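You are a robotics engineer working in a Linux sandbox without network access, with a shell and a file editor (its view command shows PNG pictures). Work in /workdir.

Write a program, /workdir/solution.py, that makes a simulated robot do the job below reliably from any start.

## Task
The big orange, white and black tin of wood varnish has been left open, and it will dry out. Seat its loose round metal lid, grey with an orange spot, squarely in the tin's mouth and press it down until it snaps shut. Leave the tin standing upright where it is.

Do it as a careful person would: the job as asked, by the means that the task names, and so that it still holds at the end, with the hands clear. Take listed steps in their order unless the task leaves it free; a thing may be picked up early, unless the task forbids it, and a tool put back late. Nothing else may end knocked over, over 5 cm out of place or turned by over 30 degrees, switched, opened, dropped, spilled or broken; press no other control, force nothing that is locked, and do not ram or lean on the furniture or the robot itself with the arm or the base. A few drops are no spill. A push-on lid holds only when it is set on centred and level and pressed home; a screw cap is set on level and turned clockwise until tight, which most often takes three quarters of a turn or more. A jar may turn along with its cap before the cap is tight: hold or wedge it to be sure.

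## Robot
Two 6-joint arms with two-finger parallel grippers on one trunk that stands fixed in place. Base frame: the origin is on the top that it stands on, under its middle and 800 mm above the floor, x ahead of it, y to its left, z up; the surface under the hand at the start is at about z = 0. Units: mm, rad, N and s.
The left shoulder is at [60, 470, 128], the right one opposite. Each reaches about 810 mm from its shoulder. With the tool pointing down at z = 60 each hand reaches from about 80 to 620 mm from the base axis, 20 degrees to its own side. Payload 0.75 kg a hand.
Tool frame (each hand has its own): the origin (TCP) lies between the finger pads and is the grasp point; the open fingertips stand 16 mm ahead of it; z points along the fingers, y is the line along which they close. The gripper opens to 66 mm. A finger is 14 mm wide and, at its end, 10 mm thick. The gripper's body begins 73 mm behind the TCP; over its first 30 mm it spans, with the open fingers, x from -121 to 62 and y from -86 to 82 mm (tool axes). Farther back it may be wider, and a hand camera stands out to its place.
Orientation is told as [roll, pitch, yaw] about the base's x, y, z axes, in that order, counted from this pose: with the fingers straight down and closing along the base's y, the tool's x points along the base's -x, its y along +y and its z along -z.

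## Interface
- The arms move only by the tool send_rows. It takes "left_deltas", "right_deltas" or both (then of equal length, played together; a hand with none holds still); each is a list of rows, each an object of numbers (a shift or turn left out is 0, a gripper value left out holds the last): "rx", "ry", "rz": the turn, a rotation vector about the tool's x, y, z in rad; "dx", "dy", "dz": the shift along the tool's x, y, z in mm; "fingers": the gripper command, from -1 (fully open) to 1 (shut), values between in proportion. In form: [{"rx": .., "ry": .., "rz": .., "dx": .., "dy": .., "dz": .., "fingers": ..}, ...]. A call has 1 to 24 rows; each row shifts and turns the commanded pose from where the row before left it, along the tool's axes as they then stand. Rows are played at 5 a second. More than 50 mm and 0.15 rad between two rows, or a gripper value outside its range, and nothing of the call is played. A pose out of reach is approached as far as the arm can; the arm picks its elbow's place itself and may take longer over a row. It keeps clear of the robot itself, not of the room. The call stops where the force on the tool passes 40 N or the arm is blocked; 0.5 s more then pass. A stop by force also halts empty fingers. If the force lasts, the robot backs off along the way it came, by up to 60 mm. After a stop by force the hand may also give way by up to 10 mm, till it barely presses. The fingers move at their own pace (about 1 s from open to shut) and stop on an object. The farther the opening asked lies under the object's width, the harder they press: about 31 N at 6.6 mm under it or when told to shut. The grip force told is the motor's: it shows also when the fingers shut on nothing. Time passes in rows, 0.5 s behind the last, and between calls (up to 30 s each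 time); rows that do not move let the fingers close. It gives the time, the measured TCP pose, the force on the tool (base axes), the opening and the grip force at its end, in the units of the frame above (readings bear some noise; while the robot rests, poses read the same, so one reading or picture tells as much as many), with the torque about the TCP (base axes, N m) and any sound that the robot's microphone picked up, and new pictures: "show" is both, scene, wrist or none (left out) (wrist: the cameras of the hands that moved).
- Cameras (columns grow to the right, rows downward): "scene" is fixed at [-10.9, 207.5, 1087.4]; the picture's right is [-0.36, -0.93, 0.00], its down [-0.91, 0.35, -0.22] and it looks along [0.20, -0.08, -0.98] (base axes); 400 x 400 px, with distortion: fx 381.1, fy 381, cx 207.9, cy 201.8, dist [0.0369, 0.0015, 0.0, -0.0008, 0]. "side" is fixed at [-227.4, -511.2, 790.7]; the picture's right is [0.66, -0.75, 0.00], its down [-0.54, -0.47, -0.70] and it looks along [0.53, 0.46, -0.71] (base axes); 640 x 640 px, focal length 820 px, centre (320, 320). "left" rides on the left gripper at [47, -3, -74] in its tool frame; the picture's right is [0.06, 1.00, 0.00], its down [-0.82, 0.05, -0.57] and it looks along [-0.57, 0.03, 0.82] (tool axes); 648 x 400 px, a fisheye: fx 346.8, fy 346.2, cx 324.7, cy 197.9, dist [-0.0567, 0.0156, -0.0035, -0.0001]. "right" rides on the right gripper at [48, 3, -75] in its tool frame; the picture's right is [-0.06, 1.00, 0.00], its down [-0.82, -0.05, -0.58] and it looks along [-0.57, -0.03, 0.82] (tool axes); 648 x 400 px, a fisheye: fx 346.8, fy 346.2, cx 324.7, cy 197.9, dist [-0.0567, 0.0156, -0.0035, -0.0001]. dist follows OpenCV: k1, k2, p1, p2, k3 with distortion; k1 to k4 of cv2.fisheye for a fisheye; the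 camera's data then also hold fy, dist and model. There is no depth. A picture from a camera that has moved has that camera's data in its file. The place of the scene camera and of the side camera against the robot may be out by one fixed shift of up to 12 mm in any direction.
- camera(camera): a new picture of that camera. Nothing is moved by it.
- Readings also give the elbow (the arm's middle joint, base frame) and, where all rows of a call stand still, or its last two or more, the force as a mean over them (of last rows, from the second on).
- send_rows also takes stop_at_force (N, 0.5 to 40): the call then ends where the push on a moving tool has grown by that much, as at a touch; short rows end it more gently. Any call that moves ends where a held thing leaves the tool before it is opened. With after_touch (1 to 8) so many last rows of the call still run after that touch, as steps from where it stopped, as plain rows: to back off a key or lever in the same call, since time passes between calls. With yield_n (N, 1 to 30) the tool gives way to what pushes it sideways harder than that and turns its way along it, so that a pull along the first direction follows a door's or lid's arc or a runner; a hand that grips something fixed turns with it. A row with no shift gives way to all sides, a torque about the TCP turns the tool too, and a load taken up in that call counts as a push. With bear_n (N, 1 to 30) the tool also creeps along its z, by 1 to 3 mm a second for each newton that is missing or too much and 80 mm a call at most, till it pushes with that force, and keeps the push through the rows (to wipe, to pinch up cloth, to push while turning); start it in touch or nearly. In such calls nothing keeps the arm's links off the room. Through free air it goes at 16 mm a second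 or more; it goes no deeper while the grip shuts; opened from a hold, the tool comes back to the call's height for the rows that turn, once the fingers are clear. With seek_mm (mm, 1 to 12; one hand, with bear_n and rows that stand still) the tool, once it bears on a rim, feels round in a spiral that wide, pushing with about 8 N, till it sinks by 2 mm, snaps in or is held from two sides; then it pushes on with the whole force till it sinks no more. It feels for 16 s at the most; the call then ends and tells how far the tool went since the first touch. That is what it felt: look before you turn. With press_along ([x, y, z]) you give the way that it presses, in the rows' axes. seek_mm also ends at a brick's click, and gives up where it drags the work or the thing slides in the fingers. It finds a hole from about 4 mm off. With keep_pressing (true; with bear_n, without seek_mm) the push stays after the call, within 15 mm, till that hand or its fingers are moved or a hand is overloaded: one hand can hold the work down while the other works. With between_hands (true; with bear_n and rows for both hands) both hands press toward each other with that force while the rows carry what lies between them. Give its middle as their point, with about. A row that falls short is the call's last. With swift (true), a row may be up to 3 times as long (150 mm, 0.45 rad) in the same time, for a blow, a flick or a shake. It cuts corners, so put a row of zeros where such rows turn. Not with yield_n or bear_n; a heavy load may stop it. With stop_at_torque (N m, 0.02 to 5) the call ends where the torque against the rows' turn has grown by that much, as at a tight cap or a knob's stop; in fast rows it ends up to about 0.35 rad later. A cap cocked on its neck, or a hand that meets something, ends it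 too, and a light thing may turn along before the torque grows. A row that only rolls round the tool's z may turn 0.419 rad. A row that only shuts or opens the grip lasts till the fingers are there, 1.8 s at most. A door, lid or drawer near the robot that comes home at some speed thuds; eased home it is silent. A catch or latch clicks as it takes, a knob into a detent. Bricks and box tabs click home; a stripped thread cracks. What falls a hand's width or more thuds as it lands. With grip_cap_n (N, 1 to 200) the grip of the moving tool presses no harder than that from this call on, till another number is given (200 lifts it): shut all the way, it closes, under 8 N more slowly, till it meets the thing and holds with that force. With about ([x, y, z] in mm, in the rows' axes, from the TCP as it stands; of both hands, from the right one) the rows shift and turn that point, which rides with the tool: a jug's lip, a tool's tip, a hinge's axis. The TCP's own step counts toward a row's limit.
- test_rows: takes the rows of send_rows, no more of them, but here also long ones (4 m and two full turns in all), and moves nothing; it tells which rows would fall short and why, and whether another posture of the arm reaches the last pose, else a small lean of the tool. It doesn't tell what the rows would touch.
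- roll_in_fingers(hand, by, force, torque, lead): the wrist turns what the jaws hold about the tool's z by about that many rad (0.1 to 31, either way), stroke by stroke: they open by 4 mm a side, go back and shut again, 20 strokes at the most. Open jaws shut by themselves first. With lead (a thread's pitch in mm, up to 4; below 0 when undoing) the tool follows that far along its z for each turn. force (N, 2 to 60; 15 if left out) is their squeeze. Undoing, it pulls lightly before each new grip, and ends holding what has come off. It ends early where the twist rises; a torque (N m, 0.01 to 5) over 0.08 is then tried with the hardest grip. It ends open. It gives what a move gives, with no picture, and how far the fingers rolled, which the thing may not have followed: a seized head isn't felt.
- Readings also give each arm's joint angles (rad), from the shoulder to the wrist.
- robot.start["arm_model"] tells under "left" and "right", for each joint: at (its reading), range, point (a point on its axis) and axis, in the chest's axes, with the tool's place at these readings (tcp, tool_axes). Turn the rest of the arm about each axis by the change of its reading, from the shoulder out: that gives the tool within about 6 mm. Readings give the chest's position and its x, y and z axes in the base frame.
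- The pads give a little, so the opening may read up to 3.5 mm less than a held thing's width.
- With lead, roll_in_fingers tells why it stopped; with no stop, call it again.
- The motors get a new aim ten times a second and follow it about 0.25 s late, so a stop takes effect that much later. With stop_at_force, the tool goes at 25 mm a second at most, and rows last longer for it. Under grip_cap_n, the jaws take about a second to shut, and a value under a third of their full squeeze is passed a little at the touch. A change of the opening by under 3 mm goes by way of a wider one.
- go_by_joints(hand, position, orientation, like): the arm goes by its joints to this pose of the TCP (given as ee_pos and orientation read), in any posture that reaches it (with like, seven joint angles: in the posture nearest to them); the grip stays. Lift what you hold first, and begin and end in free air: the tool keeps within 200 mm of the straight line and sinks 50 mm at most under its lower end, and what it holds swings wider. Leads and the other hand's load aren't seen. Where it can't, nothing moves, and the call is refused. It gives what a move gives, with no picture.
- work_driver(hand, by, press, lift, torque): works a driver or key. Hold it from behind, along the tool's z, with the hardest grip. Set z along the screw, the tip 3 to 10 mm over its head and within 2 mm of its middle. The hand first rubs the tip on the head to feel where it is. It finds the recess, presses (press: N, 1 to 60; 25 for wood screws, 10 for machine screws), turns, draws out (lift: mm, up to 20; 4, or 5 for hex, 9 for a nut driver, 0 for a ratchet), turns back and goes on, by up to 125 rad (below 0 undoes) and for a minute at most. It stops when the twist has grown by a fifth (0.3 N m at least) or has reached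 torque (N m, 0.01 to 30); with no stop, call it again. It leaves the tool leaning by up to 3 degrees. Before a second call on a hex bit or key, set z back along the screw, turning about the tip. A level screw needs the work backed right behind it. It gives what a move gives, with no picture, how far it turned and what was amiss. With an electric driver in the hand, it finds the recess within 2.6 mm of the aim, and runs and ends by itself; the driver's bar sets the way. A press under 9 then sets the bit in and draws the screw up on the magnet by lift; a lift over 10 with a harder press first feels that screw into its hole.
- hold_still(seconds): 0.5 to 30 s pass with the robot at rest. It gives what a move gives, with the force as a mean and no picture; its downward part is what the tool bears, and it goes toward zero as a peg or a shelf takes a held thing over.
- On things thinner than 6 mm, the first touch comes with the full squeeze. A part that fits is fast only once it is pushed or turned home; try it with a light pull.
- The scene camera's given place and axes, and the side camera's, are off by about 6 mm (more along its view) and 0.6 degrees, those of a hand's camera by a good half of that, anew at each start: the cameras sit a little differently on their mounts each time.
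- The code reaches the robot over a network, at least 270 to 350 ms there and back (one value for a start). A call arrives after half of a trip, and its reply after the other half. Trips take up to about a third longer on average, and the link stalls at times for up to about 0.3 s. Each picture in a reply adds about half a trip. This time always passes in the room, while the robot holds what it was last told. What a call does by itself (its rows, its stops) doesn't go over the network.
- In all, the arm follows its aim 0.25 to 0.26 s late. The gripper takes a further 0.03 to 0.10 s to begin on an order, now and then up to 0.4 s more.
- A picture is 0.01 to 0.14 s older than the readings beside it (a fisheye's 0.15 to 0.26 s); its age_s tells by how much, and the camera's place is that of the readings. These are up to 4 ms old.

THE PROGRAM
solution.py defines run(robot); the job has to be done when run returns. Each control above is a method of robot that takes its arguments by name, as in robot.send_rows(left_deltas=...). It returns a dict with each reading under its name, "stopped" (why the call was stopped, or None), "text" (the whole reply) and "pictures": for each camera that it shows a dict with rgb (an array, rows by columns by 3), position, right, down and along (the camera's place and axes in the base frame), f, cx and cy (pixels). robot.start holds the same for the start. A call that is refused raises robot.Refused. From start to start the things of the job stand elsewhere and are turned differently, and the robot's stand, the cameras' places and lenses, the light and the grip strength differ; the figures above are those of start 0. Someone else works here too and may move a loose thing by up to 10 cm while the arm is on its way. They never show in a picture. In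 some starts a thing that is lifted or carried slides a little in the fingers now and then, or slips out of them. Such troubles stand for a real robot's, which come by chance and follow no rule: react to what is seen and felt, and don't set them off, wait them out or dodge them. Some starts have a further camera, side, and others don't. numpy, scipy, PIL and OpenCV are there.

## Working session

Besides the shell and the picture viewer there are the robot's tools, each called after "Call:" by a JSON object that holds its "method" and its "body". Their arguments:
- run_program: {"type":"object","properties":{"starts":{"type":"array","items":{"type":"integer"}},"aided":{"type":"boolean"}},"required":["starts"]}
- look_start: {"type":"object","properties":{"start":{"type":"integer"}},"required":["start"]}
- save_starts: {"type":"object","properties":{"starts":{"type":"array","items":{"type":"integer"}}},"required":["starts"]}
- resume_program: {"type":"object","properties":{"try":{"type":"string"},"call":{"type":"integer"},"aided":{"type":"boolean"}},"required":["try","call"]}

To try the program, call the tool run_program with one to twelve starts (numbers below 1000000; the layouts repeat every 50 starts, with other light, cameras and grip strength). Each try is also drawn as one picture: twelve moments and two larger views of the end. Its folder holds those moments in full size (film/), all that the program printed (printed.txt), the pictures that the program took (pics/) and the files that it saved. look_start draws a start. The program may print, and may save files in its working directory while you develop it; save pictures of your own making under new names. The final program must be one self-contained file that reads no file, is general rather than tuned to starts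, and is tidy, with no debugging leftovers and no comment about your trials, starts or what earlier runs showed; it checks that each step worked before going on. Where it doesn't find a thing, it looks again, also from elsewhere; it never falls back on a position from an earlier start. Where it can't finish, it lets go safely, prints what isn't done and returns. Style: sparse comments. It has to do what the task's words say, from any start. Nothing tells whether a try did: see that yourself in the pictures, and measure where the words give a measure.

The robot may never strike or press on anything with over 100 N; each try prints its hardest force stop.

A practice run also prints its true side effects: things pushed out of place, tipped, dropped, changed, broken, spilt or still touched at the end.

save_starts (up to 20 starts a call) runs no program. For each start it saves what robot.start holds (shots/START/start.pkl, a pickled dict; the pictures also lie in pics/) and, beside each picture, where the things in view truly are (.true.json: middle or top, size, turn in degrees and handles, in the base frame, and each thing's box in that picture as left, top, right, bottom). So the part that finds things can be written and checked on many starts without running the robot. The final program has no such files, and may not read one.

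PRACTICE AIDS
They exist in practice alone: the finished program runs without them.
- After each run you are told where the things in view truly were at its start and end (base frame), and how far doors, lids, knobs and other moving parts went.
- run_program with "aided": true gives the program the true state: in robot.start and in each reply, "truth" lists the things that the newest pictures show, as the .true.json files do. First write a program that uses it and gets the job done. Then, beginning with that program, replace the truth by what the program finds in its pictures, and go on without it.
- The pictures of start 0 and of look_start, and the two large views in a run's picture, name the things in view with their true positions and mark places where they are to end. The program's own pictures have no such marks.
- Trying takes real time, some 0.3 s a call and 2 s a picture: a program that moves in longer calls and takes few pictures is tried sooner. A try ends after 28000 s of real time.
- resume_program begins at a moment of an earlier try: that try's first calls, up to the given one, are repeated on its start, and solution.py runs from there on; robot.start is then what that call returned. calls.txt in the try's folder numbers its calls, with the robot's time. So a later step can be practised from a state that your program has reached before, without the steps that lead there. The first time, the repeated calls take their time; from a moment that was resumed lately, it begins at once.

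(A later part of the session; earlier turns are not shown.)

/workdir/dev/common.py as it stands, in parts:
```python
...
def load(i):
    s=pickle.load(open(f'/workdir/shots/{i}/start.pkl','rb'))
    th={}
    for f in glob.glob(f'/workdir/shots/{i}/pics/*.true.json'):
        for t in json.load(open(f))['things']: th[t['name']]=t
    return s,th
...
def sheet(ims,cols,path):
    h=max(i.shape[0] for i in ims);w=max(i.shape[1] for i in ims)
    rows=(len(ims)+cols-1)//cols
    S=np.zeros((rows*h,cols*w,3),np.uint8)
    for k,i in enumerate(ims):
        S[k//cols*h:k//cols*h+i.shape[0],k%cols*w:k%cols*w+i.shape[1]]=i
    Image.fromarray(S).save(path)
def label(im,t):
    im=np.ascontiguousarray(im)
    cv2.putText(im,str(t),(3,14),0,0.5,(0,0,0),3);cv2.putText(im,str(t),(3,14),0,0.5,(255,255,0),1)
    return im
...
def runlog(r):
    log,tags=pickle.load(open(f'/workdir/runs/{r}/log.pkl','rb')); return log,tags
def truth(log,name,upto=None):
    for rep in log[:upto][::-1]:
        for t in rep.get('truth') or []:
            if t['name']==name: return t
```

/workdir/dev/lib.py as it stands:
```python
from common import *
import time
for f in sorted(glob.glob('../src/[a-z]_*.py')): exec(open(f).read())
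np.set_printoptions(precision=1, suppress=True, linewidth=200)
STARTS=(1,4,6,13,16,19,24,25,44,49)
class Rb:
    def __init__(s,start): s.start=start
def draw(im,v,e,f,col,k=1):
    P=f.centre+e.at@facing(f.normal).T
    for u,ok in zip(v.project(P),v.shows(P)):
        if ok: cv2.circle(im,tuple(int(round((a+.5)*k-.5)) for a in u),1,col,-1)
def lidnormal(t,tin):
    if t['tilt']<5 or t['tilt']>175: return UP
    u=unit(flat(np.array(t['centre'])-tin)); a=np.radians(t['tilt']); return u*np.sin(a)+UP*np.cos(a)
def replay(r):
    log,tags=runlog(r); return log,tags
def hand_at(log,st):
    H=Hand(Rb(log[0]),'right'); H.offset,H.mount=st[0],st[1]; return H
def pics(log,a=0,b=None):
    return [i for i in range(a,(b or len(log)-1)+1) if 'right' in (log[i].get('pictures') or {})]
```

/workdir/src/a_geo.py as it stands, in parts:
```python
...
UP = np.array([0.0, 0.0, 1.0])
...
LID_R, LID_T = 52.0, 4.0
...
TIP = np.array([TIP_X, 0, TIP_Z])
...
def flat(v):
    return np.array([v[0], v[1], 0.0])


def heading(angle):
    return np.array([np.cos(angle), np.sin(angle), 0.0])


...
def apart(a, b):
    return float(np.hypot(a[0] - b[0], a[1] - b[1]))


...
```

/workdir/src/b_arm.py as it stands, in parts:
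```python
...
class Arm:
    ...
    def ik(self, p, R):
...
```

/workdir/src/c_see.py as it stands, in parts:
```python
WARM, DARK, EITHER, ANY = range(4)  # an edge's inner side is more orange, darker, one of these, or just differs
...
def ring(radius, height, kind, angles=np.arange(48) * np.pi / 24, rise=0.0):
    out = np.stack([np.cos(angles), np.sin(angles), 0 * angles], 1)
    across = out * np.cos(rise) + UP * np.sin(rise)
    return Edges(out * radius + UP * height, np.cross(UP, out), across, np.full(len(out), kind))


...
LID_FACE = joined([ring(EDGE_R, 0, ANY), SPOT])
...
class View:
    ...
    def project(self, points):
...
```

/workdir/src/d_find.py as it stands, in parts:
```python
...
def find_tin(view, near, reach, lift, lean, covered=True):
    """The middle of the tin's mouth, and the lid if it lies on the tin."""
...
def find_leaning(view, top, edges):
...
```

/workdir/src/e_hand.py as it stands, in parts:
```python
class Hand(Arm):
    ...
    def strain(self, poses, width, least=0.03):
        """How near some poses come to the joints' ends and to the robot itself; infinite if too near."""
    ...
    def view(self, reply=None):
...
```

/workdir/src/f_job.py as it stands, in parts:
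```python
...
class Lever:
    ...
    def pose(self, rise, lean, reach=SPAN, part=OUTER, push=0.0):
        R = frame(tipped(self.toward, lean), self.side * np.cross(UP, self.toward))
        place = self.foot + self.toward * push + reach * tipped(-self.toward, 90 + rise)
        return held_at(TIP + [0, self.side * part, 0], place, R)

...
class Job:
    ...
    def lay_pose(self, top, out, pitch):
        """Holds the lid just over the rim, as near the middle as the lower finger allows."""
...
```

```bash
cd /workdir/dev; python3 tr.py 027_start119 lay; python3 tr.py 027_start119 put_back 0; python3 tr.py 027_start119 put_back 1;  python3 tr.py 027_start139 drag 0; python3 tr.py 027_start139 drag 1
```

```text
right u [-1.  -0.1  0. ] tin [  39. -211.   59.] mine [  66.5 -217.3  117. ]
36 95.2 tip [-126.9    0.8  221.8] z [38.5  0.6] x [ 0. -1.] op 2.4 f 33 F [ 1.   0.8 -8.6] | L [-122.4   -2.3  189. ] 48 T [ 0.  0. 59.] 0
37 101.1 tip [ 60.2  70.6 220.2] z [-50.4   3.2] x [0.1 1. ] op 2.4 f 33 F [ 8.9 -9.1 -1.1] | L [  0.3  84.1 191. ] 32 T [ 0.  0. 59.] 0
38 103.5 tip [ 96.9  71.3 245.5] z [-49.5 -24.1] x [-0.4  0.9] op 2.4 f 33 F [10.4 -4.5 -0.8] | L [ 33.   62.1 228. ] 19 T [ 0.  0. 59.] 0
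39 106.2 tip [ 65.6  31.2 165.1] z [-49.2 -24.2] x [-0.4  0.9] op 2.4 f 33 F [ 3.7 -0.   5.1] | L [  3.4  21.8 146. ] 20 T [ 0.  0. 59.] 0
40 107.7 tip [ 64.8  30.3 147.1] z [-49.2 -24.1] x [-0.4  0.9] op 2.4 f 34 F [3.1 0.4 7. ] | L [  2.3  20.9 132. ] 15 T [ 0.  0. 59.] 0
41 109.4 tip [ 64.3  30.5 137.6] z [-49.2 -24.1] x [-0.4  0.9] op 0.0 f 23 F [ 0.6  0.5 -4.6] | L [ -8.   15.5 119. ] 0 T [ 0.  0. 59.] 0
right u [ 1.  -0.2  0. ] tin [  33. -203.   59.] mine [  42.3 -209.8  117. ]
65 164.6 tip [ -1.1   2.7 224.6] z [ 0.4 -1. ] x [ 1. -0.] op 0.0 f 23 F [-1.6  0.7  4.2] | L [  0.   0. 119.] 0 T [ 0.  0. 59.] 0
66 166.8 tip [-75.9   2.1 148.1] z [0. 0.] x [ 1. -0.] op 0.0 f 22 F [-0.4  2.1  6.1] | L [  0.   0. 119.] 0 T [ 0.  0. 59.] 0
67 168.7 tip [-77.3   2.6 103.9] z [ 0.2 -0.1] x [ 1. -0.] op 0.0 f 22 F [0.  2.7 6.6] | L [  0.   0. 119.] 0 T [ 0.  0. 59.] 0
68 172.7 tip [-39.    1.9 105.6] z [-0.8  0.6] x [ 1. -0.] op 0.0 f 23 F [-10.1  10.4   2.8] | L [ 16.5   0.  119. ] 0 T [16.5  0.  59. ] 0
69 174.3 tip [-49.2   2.9 103.6] z [-0.4  0.5] x [ 1. -0.] op 0.0 f 23 F [ 6.3 -9.8 -3.3] | L [ 16.5   0.  119. ] 0 T [16.5  0.  59. ] 0
right u [1. 0. 0.] tin [  49. -207.   59.] mine [  58.3 -214.1  117. ]
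72 182.2 tip [  0.2   3.4 226.4] z [-0.4 -1.1] x [ 1.  -0.3] op 0.0 f 26 F [-0.7  1.6  6.4] | L [  0.   0. 119.] 0 T [ 0.  0. 59.] 0
73 184.5 tip [-76.2  20.3 146.6] z [-0.1  0.2] x [ 1.  -0.3] op 0.0 f 26 F [0.6 2.6 6. ] | L [  0.   0. 119.] 0 T [ 0.  0. 59.] 0
74 186.4 tip [-76.5  19.9 103.8] z [-0.  -0.1] x [ 1.  -0.3] op 0.0 f 25 F [-1.3  2.6  5.7] | L [  0.   0. 119.] 0 T [ 0.  0. 59.] 0
75 189.2 tip [-52.8  17.5 105.6] z [-0.4  0.5] x [ 1.  -0.3] op 0.0 f 26 F [-6.5 13.   1.6] | L [  0.   0. 119.] 0 T [ 0.  0. 59.] 0
76 190.9 tip [-63.4  21.6 103.5] z [-0.   0.3] x [ 1.  -0.3] op 0.0 f 26 F [  3.1 -10.6  -5.1] | L [  0.   0. 119.] 0 T [ 0.  0. 59.] 0
right u [-0.9  0.4  0. ] tin [  74. -250.   59.] mine [  70.1 -249.5  117. ]
10 41.6 tip [-162.8   -2.9  121.5] z [12.5  0.1] x [0.8 0.5] op 0.1 f 26 F [ 0.5 -1.6  5.9] | L [-137.5   -0.     2. ] 0 T [ 0.  0. 59.] 0
11 44.7 tip [-135.3   -4.5   14.7] z [12.3  0.2] x [0.8 0.5] op 0.1 f 26 F [-2.7 -1.   5.9] | L [-137.5   -0.     2. ] 0 T [ 0.  0. 59.] 0
12 45.7 tip [-134.7   -3.5   12. ] z [12.   0.1] x [0.8 0.5] op 0.1 f 26 F [-2.5 -1.3  4.7] | L [-137.5   -0.     2. ] 0 T [ 0.  0. 59.] 0
13 46.7 tip [-134.7   -3.5   10.6] z [12.   0.2] x [0.8 0.5] op 0.1 f 26 F [-0.5  2.7  5.5] | L [-137.5   -0.     2. ] 0 T [ 0.  0. 59.] 0
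14 47.8 tip [-134.9   -4.2   10.1] z [11.8  0. ] x [0.8 0.5] op 0.1 f 26 F [-2.3 -0.5  6. ] | L [-137.5   -0.     2. ] 0 T [ 0.  0. 59.] 0
15 48.8 tip [-134.9   -3.6    8.4] z [11.8  0. ] x [0.8 0.5] op 0.1 f 26 F [-1.2 -1.5  7. ] | L [-137.5   -0.     2. ] 0 T [ 0.  0. 59.] 0
16 49.8 tip [-135.    -3.6    7.3] z [11.7  0.1] x [0.8 0.5] op 0.1 f 26 F [-0.5 -0.1  9.8] | L [-137.5   -0.     2. ] 0 T [ 0.  0. 59.] 0
17 50.8 tip [-135.    -3.7    7.1] z [11.8  0. ] x [0.8 0.5] op 0.1 f 26 F [ 0.1  1.2 13.1] | L [-137.5   -0.     2. ] 0 T [ 0.  0. 59.] 0
18 52.5 tip [-108.6   -3.5    7.8] z [11.5 -0.3] x [0.8 0.5] op 0.1 f 26 F [-4.7 -8.6 -1.6] | L [-129.5   -0.9    2. ] 0 T [ 0.  0. 59.] 0
19 54.2 tip [-108.7   -5.3   38.4] z [11.5 -0.3] x [0.8 0.5] op 0.1 f 26 F [ 0.9 -0.7 -9.3] | L [-129.5   -0.9    2. ] 0 T [ 0.  0. 59.] 0
right u [-0.9  0.4  0. ] tin [  74. -250.   59.] mine [  70.3 -249.3  117. ]
22 65.1 tip [-154.4   -2.8  122.7] z [12.2  0.3] x [0.8 0.5] op 0.0 f 26 F [ 1.4 -1.5  6.5] | L [-129.5    0.     2. ] 0 T [ 0.  0. 59.] 0
23 68.2 tip [-126.7   -2.9   14.1] z [11.9  0. ] x [0.8 0.5] op 0.0 f 26 F [-2.2 -0.7  7. ] | L [-129.5    0.     2. ] 0 T [ 0.  0. 59.] 0
24 69.2 tip [-126.6   -3.    12.4] z [12.   0.1] x [0.8 0.5] op 0.0 f 26 F [-1.3  1.1  5.8] | L [-129.5    0.     2. ] 0 T [ 0.  0. 59.] 0
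25 70.2 tip [-126.6   -3.3   11.4] z [12.   0.1] x [0.8 0.5] op 0.0 f 26 F [-1.6 -0.3  5.8] | L [-129.5    0.     2. ] 0 T [ 0.  0. 59.] 0
26 71.2 tip [-126.9   -3.6   10.3] z [12.   0.1] x [0.8 0.5] op 0.0 f 26 F [-0.9 -0.2  6. ] | L [-129.5    0.     2. ] 0 T [ 0.  0. 59.] 0
27 72.2 tip [-127.3   -4.     9. ] z [11.9  0.1] x [0.8 0.5] op 0.0 f 26 F [-0.5 -0.1  5.9] | L [-129.5    0.     2. ] 0 T [ 0.  0. 59.] 0
28 73.3 tip [-127.2   -4.     7.9] z [11.8  0.1] x [0.8 0.5] op 0.0 f 25 F [-2.2 -0.6  7. ] | L [-129.5    0.     2. ] 0 T [ 0.  0. 59.] 0
29 74.3 tip [-127.1   -4.     7.5] z [11.9 -0. ] x [0.8 0.5] op 0.0 f 26 F [-1.2 -2.4  7.8] | L [-129.5    0.     2. ] 0 T [ 0.  0. 59.] 0
30 75.3 tip [-127.1   -3.9    7.2] z [11.8 -0.1] x [0.8 0.5] op 0.0 f 26 F [-1.4 -1.6 12.9] | L [-129.1   -0.9    2. ] 0 T [ 0.  0. 59.] 0
31 76.9 tip [-110.8   -4.3    8.1] z [11.5 -0.4] x [0.8 0.5] op 0.0 f 26 F [-6.4 -8.3 -2. ] | L [-123.7   -0.8    2. ] 0 T [ 0.  0. 59.] 0
32 78.5 tip [-110.5   -4.8   38.3] z [11.5 -0.4] x [0.8 0.5] op 0.0 f 26 F [-1.1 -0.6 -9. ] | L [-123.3   -1.7    2. ] 0 T [ 0.  0. 59.] 0
```

```bash
cd /workdir/dev; cat > p5.py <<'E'
from lib import *
s,th=load(0)
for t in [(68,-226),(56,-243),(60,-228),(40,-211)]:
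  for side in (1,-1):
    J=Job(Rb(s)); A=J.arm; J.tin=np.array([*t,117.]); J.spot_side=side
    A.load=TIP+[0,0,LID_R-22]+ring(LID_R,0,ANY).at[:,[0,2,1]]
    print(t,side)
    for az in range(-180,180,15):
        o=[]
        for pitch in (13,21,29):
            p,R=J.lay_pose(J.tin,heading(np.radians(az)),pitch); hov=(p+heading(np.radians(az))*60+UP*110+R[:,0]*17,R)
            o.append((A.strain([(p,R)],54),A.strain([hov],54),np.round(A.ik(p,R),2).tolist()))
        if any(np.isfinite(x[0]) for x in o): print('  az',az,' | '.join('%.1f %.1f %s'%x for x in o))
E
python3 p5.py
```

```text
(68, -226) 1
  az -180 0.8 inf [2.4, 0.5, 0.29, -0.77, 1.92, -2.1] | 0.6 inf [2.38, 0.39, 0.3, -0.74, 1.87, -2.17] | 0.3 inf [2.31, 0.23, 0.33, -0.73, 1.81, -2.27]
  az -165 0.3 inf [2.55, 0.38, 0.49, -0.86, 1.81, -2.09] | 0.1 1.7 [2.52, 0.25, 0.49, -0.83, 1.77, -2.19] | 0.5 1.5 [2.43, 0.09, 0.5, -0.82, 1.71, -2.34]
  az -60 inf inf [0.07, -0.06, 1.05, 1.07, 1.62, -1.05] | inf inf [0.15, -0.26, 1.0, 1.05, 1.58, -0.81] | 1.7 inf [0.39, -0.45, 0.92, 1.06, 1.46, -0.48]
  az -45 0.4 2.7 [0.26, 0.14, 0.84, 1.01, 1.66, -1.06] | 0.4 2.6 [0.31, -0.03, 0.81, 0.98, 1.62, -0.89] | 0.3 2.4 [0.47, -0.2, 0.77, 0.98, 1.54, -0.64]
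  az -30 0.0 1.8 [0.42, 0.29, 0.63, 0.93, 1.74, -1.05] | 0.0 1.7 [0.46, 0.15, 0.62, 0.9, 1.69, -0.92] | 0.0 1.5 [0.58, -0.01, 0.6, 0.9, 1.63, -0.74]
  az -15 0.4 inf [0.58, 0.42, 0.42, 0.85, 1.84, -1.03] | 0.1 inf [0.61, 0.3, 0.42, 0.82, 1.79, -0.95] | 0.0 1.8 [0.69, 0.15, 0.43, 0.81, 1.73, -0.81]
  az 0 1.0 inf [0.72, 0.54, 0.22, 0.77, 1.95, -1.03] | 0.7 inf [0.75, 0.43, 0.23, 0.73, 1.9, -0.97] | 0.4 inf [0.81, 0.28, 0.27, 0.72, 1.84, -0.87]
  az 15 1.6 inf [0.87, 0.65, 0.04, 0.68, 2.07, -1.04] | 1.3 inf [0.88, 0.54, 0.05, 0.65, 2.01, -1.01] | 0.9 inf [0.94, 0.39, 0.11, 0.63, 1.94, -0.94]
  az 30 inf inf [1.01, 0.74, -0.14, 0.59, 2.19, -1.08] | 1.8 inf [1.02, 0.64, -0.11, 0.55, 2.13, -1.07] | 1.5 inf [1.06, 0.49, -0.03, 0.53, 2.05, -1.03]
  az 150 inf inf [2.12, 0.71, -0.08, -0.6, 2.16, -2.06] | 1.7 inf [2.1, 0.61, -0.06, -0.56, 2.1, -2.08] | 1.3 inf [2.06, 0.45, 0.02, -0.54, 2.03, -2.12]
  az 165 1.4 inf [2.26, 0.61, 0.1, -0.69, 2.04, -2.09] | 1.1 inf [2.24, 0.51, 0.11, -0.65, 1.98, -2.13] | 0.8 inf [2.19, 0.35, 0.17, -0.64, 1.92, -2.2]
(68, -226) -1
  az -180 0.8 inf [2.39, 0.51, 0.27, -0.79, 1.92, 1.03] | 0.5 inf [2.36, 0.4, 0.28, -0.75, 1.87, 0.96] | 0.2 inf [2.29, 0.25, 0.31, -0.74, 1.81, 0.86]
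  az -165 0.3 inf [2.54, 0.39, 0.47, -0.87, 1.81, 1.04] | 0.0 inf [2.5, 0.27, 0.47, -0.84, 1.76, 0.94] | 0.0 1.7 [2.41, 0.11, 0.48, -0.83, 1.7, 0.79]
  az -150 1.0 inf [2.69, 0.25, 0.68, -0.95, 1.72, 1.05] | 0.7 inf [2.65, 0.11, 0.67, -0.92, 1.67, 0.92] | 0.1 1.4 [2.53, -0.06, 0.65, -0.92, 1.6, 0.72]
  az -135 2.7 inf [2.86, 0.09, 0.89, -1.03, 1.64, 1.06] | 2.3 inf [2.8, -0.08, 0.86, -1.0, 1.6, 0.88] | 1.2 inf [2.63, -0.26, 0.81, -1.0, 1.52, 0.61]
  az -30 1.2 1.6 [0.41, 0.28, 0.65, 0.92, 1.74, 2.08] | 1.4 1.5 [0.45, 0.14, 0.64, 0.89, 1.7, 2.21] | inf 1.5 [0.57, -0.03, 0.62, 0.89, 1.64, 2.4]
  az -15 0.4 inf [0.56, 0.41, 0.44, 0.84, 1.84, 2.1] | 0.2 inf [0.59, 0.29, 0.44, 0.81, 1.79, 2.18] | 0.1 1.6 [0.68, 0.13, 0.45, 0.8, 1.73, 2.32]
  az 0 1.0 inf [0.71, 0.53, 0.24, 0.75, 1.95, 2.1] | 0.7 inf [0.73, 0.42, 0.25, 0.72, 1.9, 2.16] | 0.4 inf [0.8, 0.26, 0.29, 0.71, 1.84, 2.26]
  az 15 1.6 inf [0.85, 0.64, 0.05, 0.67, 2.07, 2.08] | 1.3 inf [0.87, 0.53, 0.07, 0.63, 2.01, 2.12] | 0.9 inf [0.92, 0.38, 0.13, 0.61, 1.95, 2.18]
  az 30 inf inf [0.99, 0.73, -0.12, 0.57, 2.19, 2.04] | 1.8 inf [1.01, 0.63, -0.1, 0.54, 2.13, 2.06] | 1.5 inf [1.05, 0.48, -0.02, 0.51, 2.05, 2.1]
  az 165 1.5 inf [2.25, 0.62, 0.08, -0.71, 2.04, 1.04] | 1.3 inf [2.23, 0.52, 0.1, -0.67, 1.98, 1.0] | 1.1 inf [2.17, 0.37, 0.15, -0.65, 1.92, 0.92]
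(56, -243) 1
  az -180 0.9 inf [2.46, 0.5, 0.3, -0.72, 1.95, -2.06] | 0.7 inf [2.44, 0.38, 0.31, -0.69, 1.9, -2.13] | 0.4 inf [2.37, 0.22, 0.34, -0.69, 1.85, -2.23]
  az -165 0.6 inf [2.62, 0.38, 0.49, -0.8, 1.85, -2.06] | 0.4 inf [2.59, 0.25, 0.49, -0.77, 1.8, -2.15] | 0.7 1.8 [2.5, 0.09, 0.5, -0.77, 1.75, -2.3]
  az -45 1.4 inf [0.19, 0.09, 0.89, 0.95, 1.69, -1.09] | 1.3 inf [0.25, -0.08, 0.86, 0.94, 1.66, -0.91] | 1.1 inf [0.42, -0.28, 0.82, 0.95, 1.59, -0.65]
  az -30 0.0 inf [0.38, 0.25, 0.69, 0.89, 1.75, -1.08] | 0.0 inf [0.42, 0.1, 0.68, 0.87, 1.71, -0.95] | 0.0 1.8 [0.54, -0.08, 0.67, 0.88, 1.65, -0.75]
  az -15 0.4 inf [0.55, 0.38, 0.5, 0.82, 1.83, -1.07] | 0.1 inf [0.58, 0.25, 0.49, 0.8, 1.79, -0.97] | 0.0 inf [0.67, 0.08, 0.5, 0.8, 1.73, -0.82]
  az 0 0.9 inf [0.71, 0.49, 0.31, 0.75, 1.93, -1.06] | 0.6 inf [0.73, 0.38, 0.31, 0.72, 1.88, -1.0] | 0.3 inf [0.8, 0.22, 0.35, 0.71, 1.83, -0.89]
  az 15 1.4 inf [0.86, 0.6, 0.13, 0.67, 2.04, -1.08] | 1.1 inf [0.88, 0.49, 0.14, 0.63, 1.99, -1.03] | 0.8 inf [0.93, 0.33, 0.19, 0.62, 1.93, -0.96]
  az 30 inf inf [1.01, 0.69, -0.04, 0.58, 2.15, -1.11] | 1.6 inf [1.02, 0.58, -0.01, 0.54, 2.09, -1.09] | 1.3 inf [1.07, 0.43, 0.06, 0.52, 2.02, -1.04]
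  az 45 inf inf [1.16, 0.76, -0.18, 0.47, 2.25, -1.17] | inf inf [1.17, 0.66, -0.15, 0.44, 2.19, -1.16] | 1.8 inf [1.2, 0.5, -0.06, 0.42, 2.11, -1.14]
  az 135 inf inf [2.02, 0.77, -0.18, -0.44, 2.27, -1.94] | inf inf [2.01, 0.67, -0.15, -0.41, 2.2, -1.95] | 2.8 inf [1.98, 0.51, -0.06, -0.39, 2.12, -1.97]
  az 150 inf inf [2.16, 0.69, -0.04, -0.55, 2.17, -2.01] | 1.7 inf [2.15, 0.59, -0.02, -0.51, 2.1, -2.03] | 1.4 inf [2.11, 0.43, 0.06, -0.5, 2.04, -2.07]
  az 165 1.5 inf [2.31, 0.6, 0.12, -0.64, 2.06, -2.05] | 1.2 inf [2.29, 0.49, 0.14, -0.61, 2.0, -2.09] | 0.9 inf [2.24, 0.33, 0.19, -0.6, 1.94, -2.16]
(56, -243) -1
  az -180 0.9 inf [2.45, 0.51, 0.28, -0.74, 1.95, 1.06] | 0.7 inf [2.42, 0.39, 0.29, -0.71, 1.9, 1.0] | 0.4 inf [2.35, 0.24, 0.32, -0.7, 1.84, 0.9]
  az -165 0.5 inf [2.6, 0.39, 0.47, -0.81, 1.85, 1.06] | 0.4 inf [2.57, 0.27, 0.47, -0.79, 1.8, 0.98] | 0.0 inf [2.48, 0.1, 0.48, -0.78, 1.75, 0.83]
  az -150 1.4 inf [2.77, 0.26, 0.67, -0.88, 1.76, 1.08] | 1.2 inf [2.73, 0.12, 0.65, -0.86, 1.72, 0.95] | 0.6 1.8 [2.61, -0.05, 0.64, -0.87, 1.66, 0.76]
  az -135 inf inf [2.96, 0.12, 0.86, -0.94, 1.69, 1.09] | inf inf [2.9, -0.05, 0.84, -0.93, 1.66, 0.92] | 2.1 inf [2.74, -0.25, 0.8, -0.94, 1.6, 0.67]
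  az -15 0.4 inf [0.54, 0.36, 0.52, 0.81, 1.83, 2.06] | 0.4 inf [0.57, 0.24, 0.51, 0.78, 1.79, 2.16] | 0.9 1.7 [0.66, 0.07, 0.52, 0.78, 1.74, 2.31]
  az 0 0.9 inf [0.69, 0.48, 0.32, 0.73, 1.94, 2.07] | 0.6 inf [0.72, 0.37, 0.33, 0.7, 1.88, 2.13] | 0.4 inf [0.79, 0.2, 0.36, 0.7, 1.83, 2.24]
  az 15 1.4 inf [0.85, 0.59, 0.14, 0.65, 2.04, 2.05] | 1.1 inf [0.87, 0.48, 0.16, 0.62, 1.99, 2.09] | 0.8 inf [0.92, 0.32, 0.21, 0.61, 1.93, 2.17]
  az 30 inf inf [1.0, 0.68, -0.02, 0.56, 2.15, 2.02] | 1.7 inf [1.01, 0.57, 0.0, 0.53, 2.09, 2.04] | 1.3 inf [1.05, 0.42, 0.07, 0.51, 2.02, 2.09]
  az 45 inf inf [1.14, 0.76, -0.16, 0.45, 2.25, 1.95] | inf inf [1.15, 0.66, -0.13, 0.42, 2.19, 1.96] | 1.8 inf [1.18, 0.5, -0.04, 0.4, 2.11, 1.99]
  az 135 inf inf [2.0, 0.77, -0.19, -0.46, 2.27, 1.18] | inf inf [1.99, 0.67, -0.16, -0.42, 2.2, 1.18] | 3.0 inf [1.96, 0.51, -0.07, -0.4, 2.12, 1.15]
  az 150 inf inf [2.15, 0.7, -0.06, -0.56, 2.17, 1.12] | 3.0 inf [2.13, 0.6, -0.03, -0.53, 2.1, 1.1] | 2.6 inf [2.09, 0.44, 0.04, -0.51, 2.03, 1.05]
  az 165 1.5 inf [2.3, 0.61, 0.1, -0.65, 2.06, 1.08] | 1.2 inf [2.28, 0.5, 0.12, -0.62, 2.0, 1.04] | 0.9 inf [2.22, 0.35, 0.18, -0.61, 1.94, 0.97]
(60, -228) 1
  az -180 0.9 inf [2.42, 0.51, 0.27, -0.76, 1.94, -2.09] | 0.6 inf [2.4, 0.4, 0.28, -0.73, 1.89, -2.16] | 0.3 inf [2.33, 0.24, 0.31, -0.72, 1.83, -2.26]
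  az -165 0.4 inf [2.57, 0.39, 0.47, -0.84, 1.83, -2.09] | 0.2 1.8 [2.54, 0.27, 0.47, -0.81, 1.78, -2.18] | 0.4 1.6 [2.45, 0.11, 0.48, -0.81, 1.72, -2.33]
  az -45 0.8 3.0 [0.26, 0.11, 0.87, 1.01, 1.66, -1.07] | 0.7 3.0 [0.32, -0.05, 0.84, 0.99, 1.61, -0.89] | 0.5 2.7 [0.48, -0.24, 0.79, 0.99, 1.53, -0.63]
  az -30 0.0 1.8 [0.43, 0.27, 0.66, 0.93, 1.73, -1.05] | 0.0 1.7 [0.47, 0.13, 0.64, 0.91, 1.68, -0.92] | 0.0 1.5 [0.59, -0.04, 0.63, 0.9, 1.62, -0.73]
  az -15 0.3 inf [0.59, 0.4, 0.45, 0.86, 1.83, -1.04] | 0.1 inf [0.62, 0.28, 0.45, 0.82, 1.78, -0.95] | 0.0 1.8 [0.71, 0.12, 0.46, 0.82, 1.72, -0.8]
  az 0 0.9 inf [0.73, 0.52, 0.25, 0.77, 1.94, -1.03] | 0.6 inf [0.76, 0.41, 0.26, 0.74, 1.88, -0.97] | 0.3 inf [0.83, 0.26, 0.29, 0.73, 1.82, -0.87]
  az 15 1.5 inf [0.88, 0.63, 0.07, 0.69, 2.06, -1.05] | 1.2 inf [0.9, 0.53, 0.08, 0.65, 2.0, -1.01] | 0.9 inf [0.95, 0.37, 0.14, 0.64, 1.93, -0.94]
  az 30 inf inf [1.02, 0.73, -0.11, 0.6, 2.17, -1.08] | 1.7 inf [1.03, 0.63, -0.08, 0.56, 2.11, -1.06] | 1.4 inf [1.07, 0.47, -0.01, 0.54, 2.04, -1.02]
  az 150 inf inf [2.14, 0.72, -0.09, -0.58, 2.17, -2.05] | 1.7 inf [2.12, 0.62, -0.07, -0.54, 2.11, -2.06] | 1.4 inf [2.08, 0.46, 0.01, -0.52, 2.04, -2.11]
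  az 165 1.5 inf [2.28, 0.62, 0.08, -0.67, 2.06, -2.08] | 1.2 inf [2.26, 0.52, 0.1, -0.64, 2.0, -2.12] | 0.9 inf [2.21, 0.36, 0.15, -0.62, 1.93, -2.19]
(60, -228) -1
  az -180 0.9 inf [2.41, 0.52, 0.25, -0.77, 1.94, 1.03] | 0.6 inf [2.38, 0.41, 0.26, -0.74, 1.88, 0.97] | 0.3 inf [2.31, 0.26, 0.29, -0.73, 1.82, 0.87]
  az -165 0.3 inf [2.56, 0.4, 0.45, -0.86, 1.83, 1.04] | 0.1 inf [2.52, 0.28, 0.45, -0.82, 1.78, 0.95] | 0.0 1.8 [2.43, 0.12, 0.46, -0.82, 1.72, 0.8]
  az -150 1.1 inf [2.71, 0.27, 0.66, -0.93, 1.73, 1.05] | 0.9 inf [2.67, 0.13, 0.64, -0.91, 1.68, 0.92] | 0.3 1.5 [2.55, -0.04, 0.63, -0.9, 1.62, 0.73]
  az -135 inf inf [2.88, 0.11, 0.87, -1.01, 1.66, 1.07] | 2.3 inf [2.82, -0.05, 0.84, -0.99, 1.61, 0.89] | 1.3 inf [2.66, -0.24, 0.79, -0.99, 1.53, 0.63]
  az -15 0.3 inf [0.57, 0.39, 0.47, 0.84, 1.83, 2.09] | 0.1 1.8 [0.6, 0.27, 0.47, 0.81, 1.78, 2.18] | 0.4 1.6 [0.69, 0.11, 0.48, 0.81, 1.72, 2.33]
  az 0 0.9 inf [0.72, 0.51, 0.27, 0.76, 1.94, 2.09] | 0.6 inf [0.74, 0.4, 0.28, 0.73, 1.89, 2.16] | 0.3 inf [0.81, 0.24, 0.31, 0.72, 1.83, 2.26]
  az 15 1.5 inf [0.86, 0.62, 0.08, 0.67, 2.06, 2.08] | 1.2 inf [0.88, 0.52, 0.1, 0.64, 2.0, 2.12] | 0.9 inf [0.94, 0.36, 0.15, 0.62, 1.93, 2.19]
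  az 30 inf inf [1.01, 0.72, -0.09, 0.58, 2.17, 2.05] | 1.7 inf [1.02, 0.62, -0.07, 0.54, 2.11, 2.06] | 1.4 inf [1.06, 0.46, 0.01, 0.52, 2.04, 2.11]
  az 165 1.5 inf [2.26, 0.63, 0.07, -0.69, 2.06, 1.05] | 1.2 inf [2.24, 0.53, 0.08, -0.65, 2.0, 1.01] | 1.1 inf [2.19, 0.37, 0.14, -0.64, 1.93, 0.94]
(40, -211) 1
  az -180 1.1 inf [2.42, 0.58, 0.16, -0.77, 1.97, -2.13] | 0.8 inf [2.4, 0.47, 0.17, -0.73, 1.91, -2.18] | 0.5 inf [2.34, 0.32, 0.21, -0.72, 1.85, -2.27]
  az -165 0.4 inf [2.56, 0.45, 0.37, -0.86, 1.85, -2.13] | 0.2 1.8 [2.53, 0.34, 0.37, -0.82, 1.79, -2.21] | 0.0 1.6 [2.45, 0.18, 0.39, -0.81, 1.73, -2.34]
  az -150 1.5 1.6 [2.7, 0.32, 0.59, -0.95, 1.74, -2.11] | 1.4 1.5 [2.66, 0.19, 0.58, -0.91, 1.69, -2.23] | 1.1 1.1 [2.55, 0.03, 0.56, -0.9, 1.62, -2.41]
  az -45 0.9 inf [0.37, 0.07, 0.91, 1.11, 1.6, -1.04] | 0.7 inf [0.44, -0.1, 0.88, 1.07, 1.54, -0.84] | 0.2 inf [0.62, -0.27, 0.82, 1.06, 1.44, -0.56]
  az -30 0.0 1.5 [0.52, 0.24, 0.69, 1.01, 1.68, -1.03] | 0.0 1.4 [0.57, 0.1, 0.68, 0.98, 1.62, -0.89] | 0.0 1.1 [0.7, -0.06, 0.65, 0.97, 1.55, -0.67]
  az -15 0.1 inf [0.67, 0.39, 0.48, 0.92, 1.78, -1.01] | 0.0 1.7 [0.7, 0.27, 0.47, 0.89, 1.72, -0.91] | 0.0 1.5 [0.8, 0.11, 0.47, 0.87, 1.66, -0.75]
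  az 0 0.7 inf [0.81, 0.52, 0.26, 0.84, 1.9, -1.0] | 0.4 inf [0.83, 0.41, 0.27, 0.8, 1.84, -0.93] | 0.1 inf [0.91, 0.26, 0.29, 0.78, 1.78, -0.82]
  az 15 1.3 inf [0.94, 0.63, 0.06, 0.75, 2.03, -1.0] | 1.0 inf [0.96, 0.53, 0.07, 0.71, 1.96, -0.96] | 0.7 inf [1.02, 0.38, 0.12, 0.69, 1.9, -0.88]
  az 30 inf inf [1.08, 0.74, -0.13, 0.66, 2.16, -1.03] | 1.6 inf [1.09, 0.64, -0.11, 0.62, 2.09, -1.01] | 1.3 inf [1.14, 0.49, -0.03, 0.59, 2.02, -0.96]
  az 45 inf inf [1.21, 0.83, -0.3, 0.56, 2.28, -1.08] | inf inf [1.22, 0.73, -0.27, 0.52, 2.21, -1.08] | 1.8 inf [1.26, 0.58, -0.17, 0.49, 2.13, -1.06]
  az 150 inf inf [2.15, 0.79, -0.22, -0.59, 2.23, -2.07] | inf inf [2.14, 0.69, -0.19, -0.54, 2.16, -2.08] | 1.6 inf [2.1, 0.53, -0.1, -0.52, 2.08, -2.11]
  az 165 1.7 inf [2.29, 0.69, -0.04, -0.68, 2.1, -2.11] | 1.4 inf [2.27, 0.59, -0.02, -0.64, 2.04, -2.14] | 1.0 inf [2.22, 0.44, 0.05, -0.62, 1.97, -2.2]
(40, -211) -1
  az -180 1.1 inf [2.41, 0.59, 0.14, -0.79, 1.97, 1.0] | 0.8 inf [2.39, 0.48, 0.15, -0.75, 1.91, 0.95] | 0.4 inf [2.32, 0.33, 0.19, -0.73, 1.85, 0.86]
  az -165 0.4 inf [2.55, 0.47, 0.35, -0.87, 1.85, 1.0] | 0.2 inf [2.52, 0.35, 0.35, -0.83, 1.79, 0.92] | 0.0 1.8 [2.44, 0.2, 0.37, -0.82, 1.73, 0.79]
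  az -150 0.9 inf [2.69, 0.33, 0.57, -0.96, 1.74, 1.02] | 0.7 1.7 [2.65, 0.2, 0.55, -0.93, 1.68, 0.9] | 0.2 1.3 [2.54, 0.05, 0.54, -0.91, 1.61, 0.72]
  az -135 1.7 inf [2.83, 0.18, 0.78, -1.05, 1.64, 1.04] | 1.4 inf [2.78, 0.03, 0.76, -1.02, 1.59, 0.87] | 0.7 inf [2.63, -0.14, 0.72, -1.0, 1.5, 0.63]
  az -120 inf inf [2.99, -0.01, 1.0, -1.14, 1.57, 1.04] | inf inf [2.91, -0.2, 0.96, -1.11, 1.52, 0.8] | 1.6 inf [2.69, -0.37, 0.88, -1.09, 1.39, 0.49]
  az -15 0.1 1.7 [0.65, 0.38, 0.5, 0.91, 1.78, 2.12] | 0.0 1.5 [0.69, 0.25, 0.49, 0.88, 1.73, 2.22] | 0.3 1.3 [0.79, 0.1, 0.49, 0.86, 1.67, 2.38]
  az 0 0.7 inf [0.79, 0.5, 0.28, 0.82, 1.9, 2.13] | 0.4 inf [0.82, 0.39, 0.29, 0.79, 1.84, 2.2] | 0.1 1.8 [0.89, 0.24, 0.31, 0.77, 1.78, 2.31]
  az 15 1.3 inf [0.93, 0.62, 0.08, 0.74, 2.03, 2.12] | 1.0 inf [0.95, 0.52, 0.09, 0.7, 1.97, 2.17] | 0.7 inf [1.01, 0.37, 0.14, 0.68, 1.9, 2.24]
  az 30 inf inf [1.06, 0.73, -0.11, 0.65, 2.16, 2.1] | 1.7 inf [1.08, 0.63, -0.09, 0.6, 2.09, 2.12] | 1.3 inf [1.12, 0.48, -0.02, 0.58, 2.02, 2.17]
  az 45 inf inf [1.2, 0.82, -0.29, 0.54, 2.28, 2.04] | inf inf [1.21, 0.72, -0.25, 0.5, 2.21, 2.05] | 1.8 inf [1.24, 0.57, -0.16, 0.47, 2.13, 2.07]
  az 165 1.7 inf [2.27, 0.7, -0.05, -0.7, 2.1, 1.01] | 1.8 inf [2.26, 0.6, -0.04, -0.66, 2.04, 0.98] | 1.7 inf [2.21, 0.45, 0.03, -0.63, 1.97, 0.93]
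```

```bash
cd /workdir/dev; rm -f v.png; cat > sv.py <<'E'
from lib import *
import sys
# sv.py run call...: side-view fits
r=sys.argv[1]; log,tags=runlog(r); ims=[]
for i in map(int,sys.argv[2:]):
    t=[t for t in tags if t[1]<=i<=t[2]][0]; H=hand_at(log,t[3]); v=H.view(log[i]); mine=t[3][2]
    L=truth(log,'lid',i+1); T=flat(truth(log,'wood varnish tin',i+1)['centre'])
    im=cv2.resize(log[i]['pictures']['right']['rgb'],None,fx=2,fy=2,interpolation=cv2.INTER_CUBIC); im[cv2.resize(v.open,None,fx=2,fy=2)<.5]//=2
    tin=find_tin(v,mine,25,12,.04,False)[0]; top=tin.centre if tin else mine
    if tin: draw(im,v,tin.edges,tin,(0,255,0),2)
    lid=find_leaning(v,top,LID_FACE)
    if lid: draw(im,v,lid.edges,lid,(255,0,255),2)
    print(i,'tin',top-mine,'%.2f'%(tin.score if tin else 0),'lid',lid and (lid.centre-flat(top),np.degrees(np.arccos(lid.normal[2])).round(),lid.score.round(2)),'true',np.array(L['centre'])-T,L['tilt'])
    u=np.clip((v.project(flat(mine)+UP*60)*2).astype(int),[300,300],[1296-300,800-300]); ims.append(label(im[u[1]-300:u[1]+300,u[0]-300:u[0]+300],f'{r} {i}'))
sheet(ims,3,'v.png')
E
python3 sv.py 027_start113 12 13 15
cat > bite.py <<'E'
from lib import *
import sys
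for r in sorted(sum([glob.glob('../runs/%s*'%a) for a in sys.argv[1:]],[])):
    r=r.split('/')[-1]
    try: log,tags=runlog(r)
    except Exception: continue
    for k,t in enumerate(tags):
        if t[0]=='lay' and t[2]>t[1] and k+1<len(tags) and pics(log,t[1],t[2]):
            i=pics(log,t[1],t[2])[0]; H=hand_at(log,t[3]); p,R=H.pose(log[i]); L=truth(log,'lid',i+1); T=truth(log,'wood varnish tin',i+1)
            if not L: continue
            c=(np.array(L['centre'])-flat(T['centre'])+flat(tags[k+1][3][2])-p)@R-TIP
            L2=truth(log,'lid',t[2]+2); T2=truth(log,'wood varnish tin',t[2]+2)
            print(r,tags[k-1][0][:5],'lid in hand',c,'bite %.0f'%(52-np.hypot(c[0],c[2])),'laid %.0f'%apart(L2['centre'],T2['centre']))
E
python3 bite.py 021 022 023 027
```

```text
12 tin [ 1.8 -0.3  2.8] 0.75 lid (array([ 33.6, -54.9,  54. ]), np.float64(77.0), np.float64(0.82)) true [ 38. -54.  50.] 76
13 tin [ -3.8   4.5 -13.4] 0.55 lid (array([ 36.7, -56.5,  46.5]), np.float64(75.0), np.float64(0.87)) true [ 38. -54.  50.] 76
15 tin [0. 0. 0.] 0.00 lid (array([ 41.3, -55.9,  51.5]), np.float64(76.0), np.float64(0.82)) true [ 38. -54.  50.] 76
021_start12 raise lid in hand [ 1.4 -3.5 40.4] bite 12 laid 21
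021_start24 raise lid in hand [ 0.2  3.2 34.6] bite 17 laid 28
021_start25 take_ lid in hand [28.2  2.6 20.6] bite 17 laid 28
021_start37 raise lid in hand [-5.2 -3.2 38.1] bite 14 laid 25
022_start12 raise lid in hand [ 1.7 -4.  34.9] bite 17 laid 28
022_start29 take_ lid in hand [30.3  4.2 19.9] bite 16 laid 33
022_start31 raise lid in hand [-8.5 -4.  37.9] bite 13 laid 26
022_start35 raise lid in hand [ 5.7 -2.5 33. ] bite 18 laid 30
022_start5 take_ lid in hand [-30.8  -0.   39.1] bite 2 laid 26
023_start12 raise lid in hand [ 2.7 -3.7 39.5] bite 12 laid 23
023_start35 raise lid in hand [ 4.8 -2.1 29.6] bite 22 laid 34
023_start36 raise lid in hand [ 7.8 -3.8 30. ] bite 21 laid 34
023_start37 raise lid in hand [-3.4 -3.9 35.1] bite 17 laid 28
023_start5 take_ lid in hand [25.9 -5.  22.4] bite 18 laid 33
027_start100 raise lid in hand [-6.7  5.2 27.3] bite 24 laid 34
027_start101 take_ lid in hand [-19.5  -3.6  26.1] bite 19 laid 30
027_start102 raise lid in hand [-5.  -1.7 37. ] bite 15 laid 25
027_start110 raise lid in hand [-1.3 -2.6 29.2] bite 23 laid 34
027_start113 take_ lid in hand [-31.4  -4.5  24.7] bite 12 laid 29
027_start115 raise lid in hand [ 5.2  3.4 28.6] bite 23 laid 35
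027_start119 raise lid in hand [17.6  3.9 50.8] bite -2 laid 17
027_start130 raise lid in hand [11.1 -2.3 33. ] bite 17 laid 32
027_start143 take_ lid in hand [-26.2   1.8  20.8] bite 19 laid 34
```

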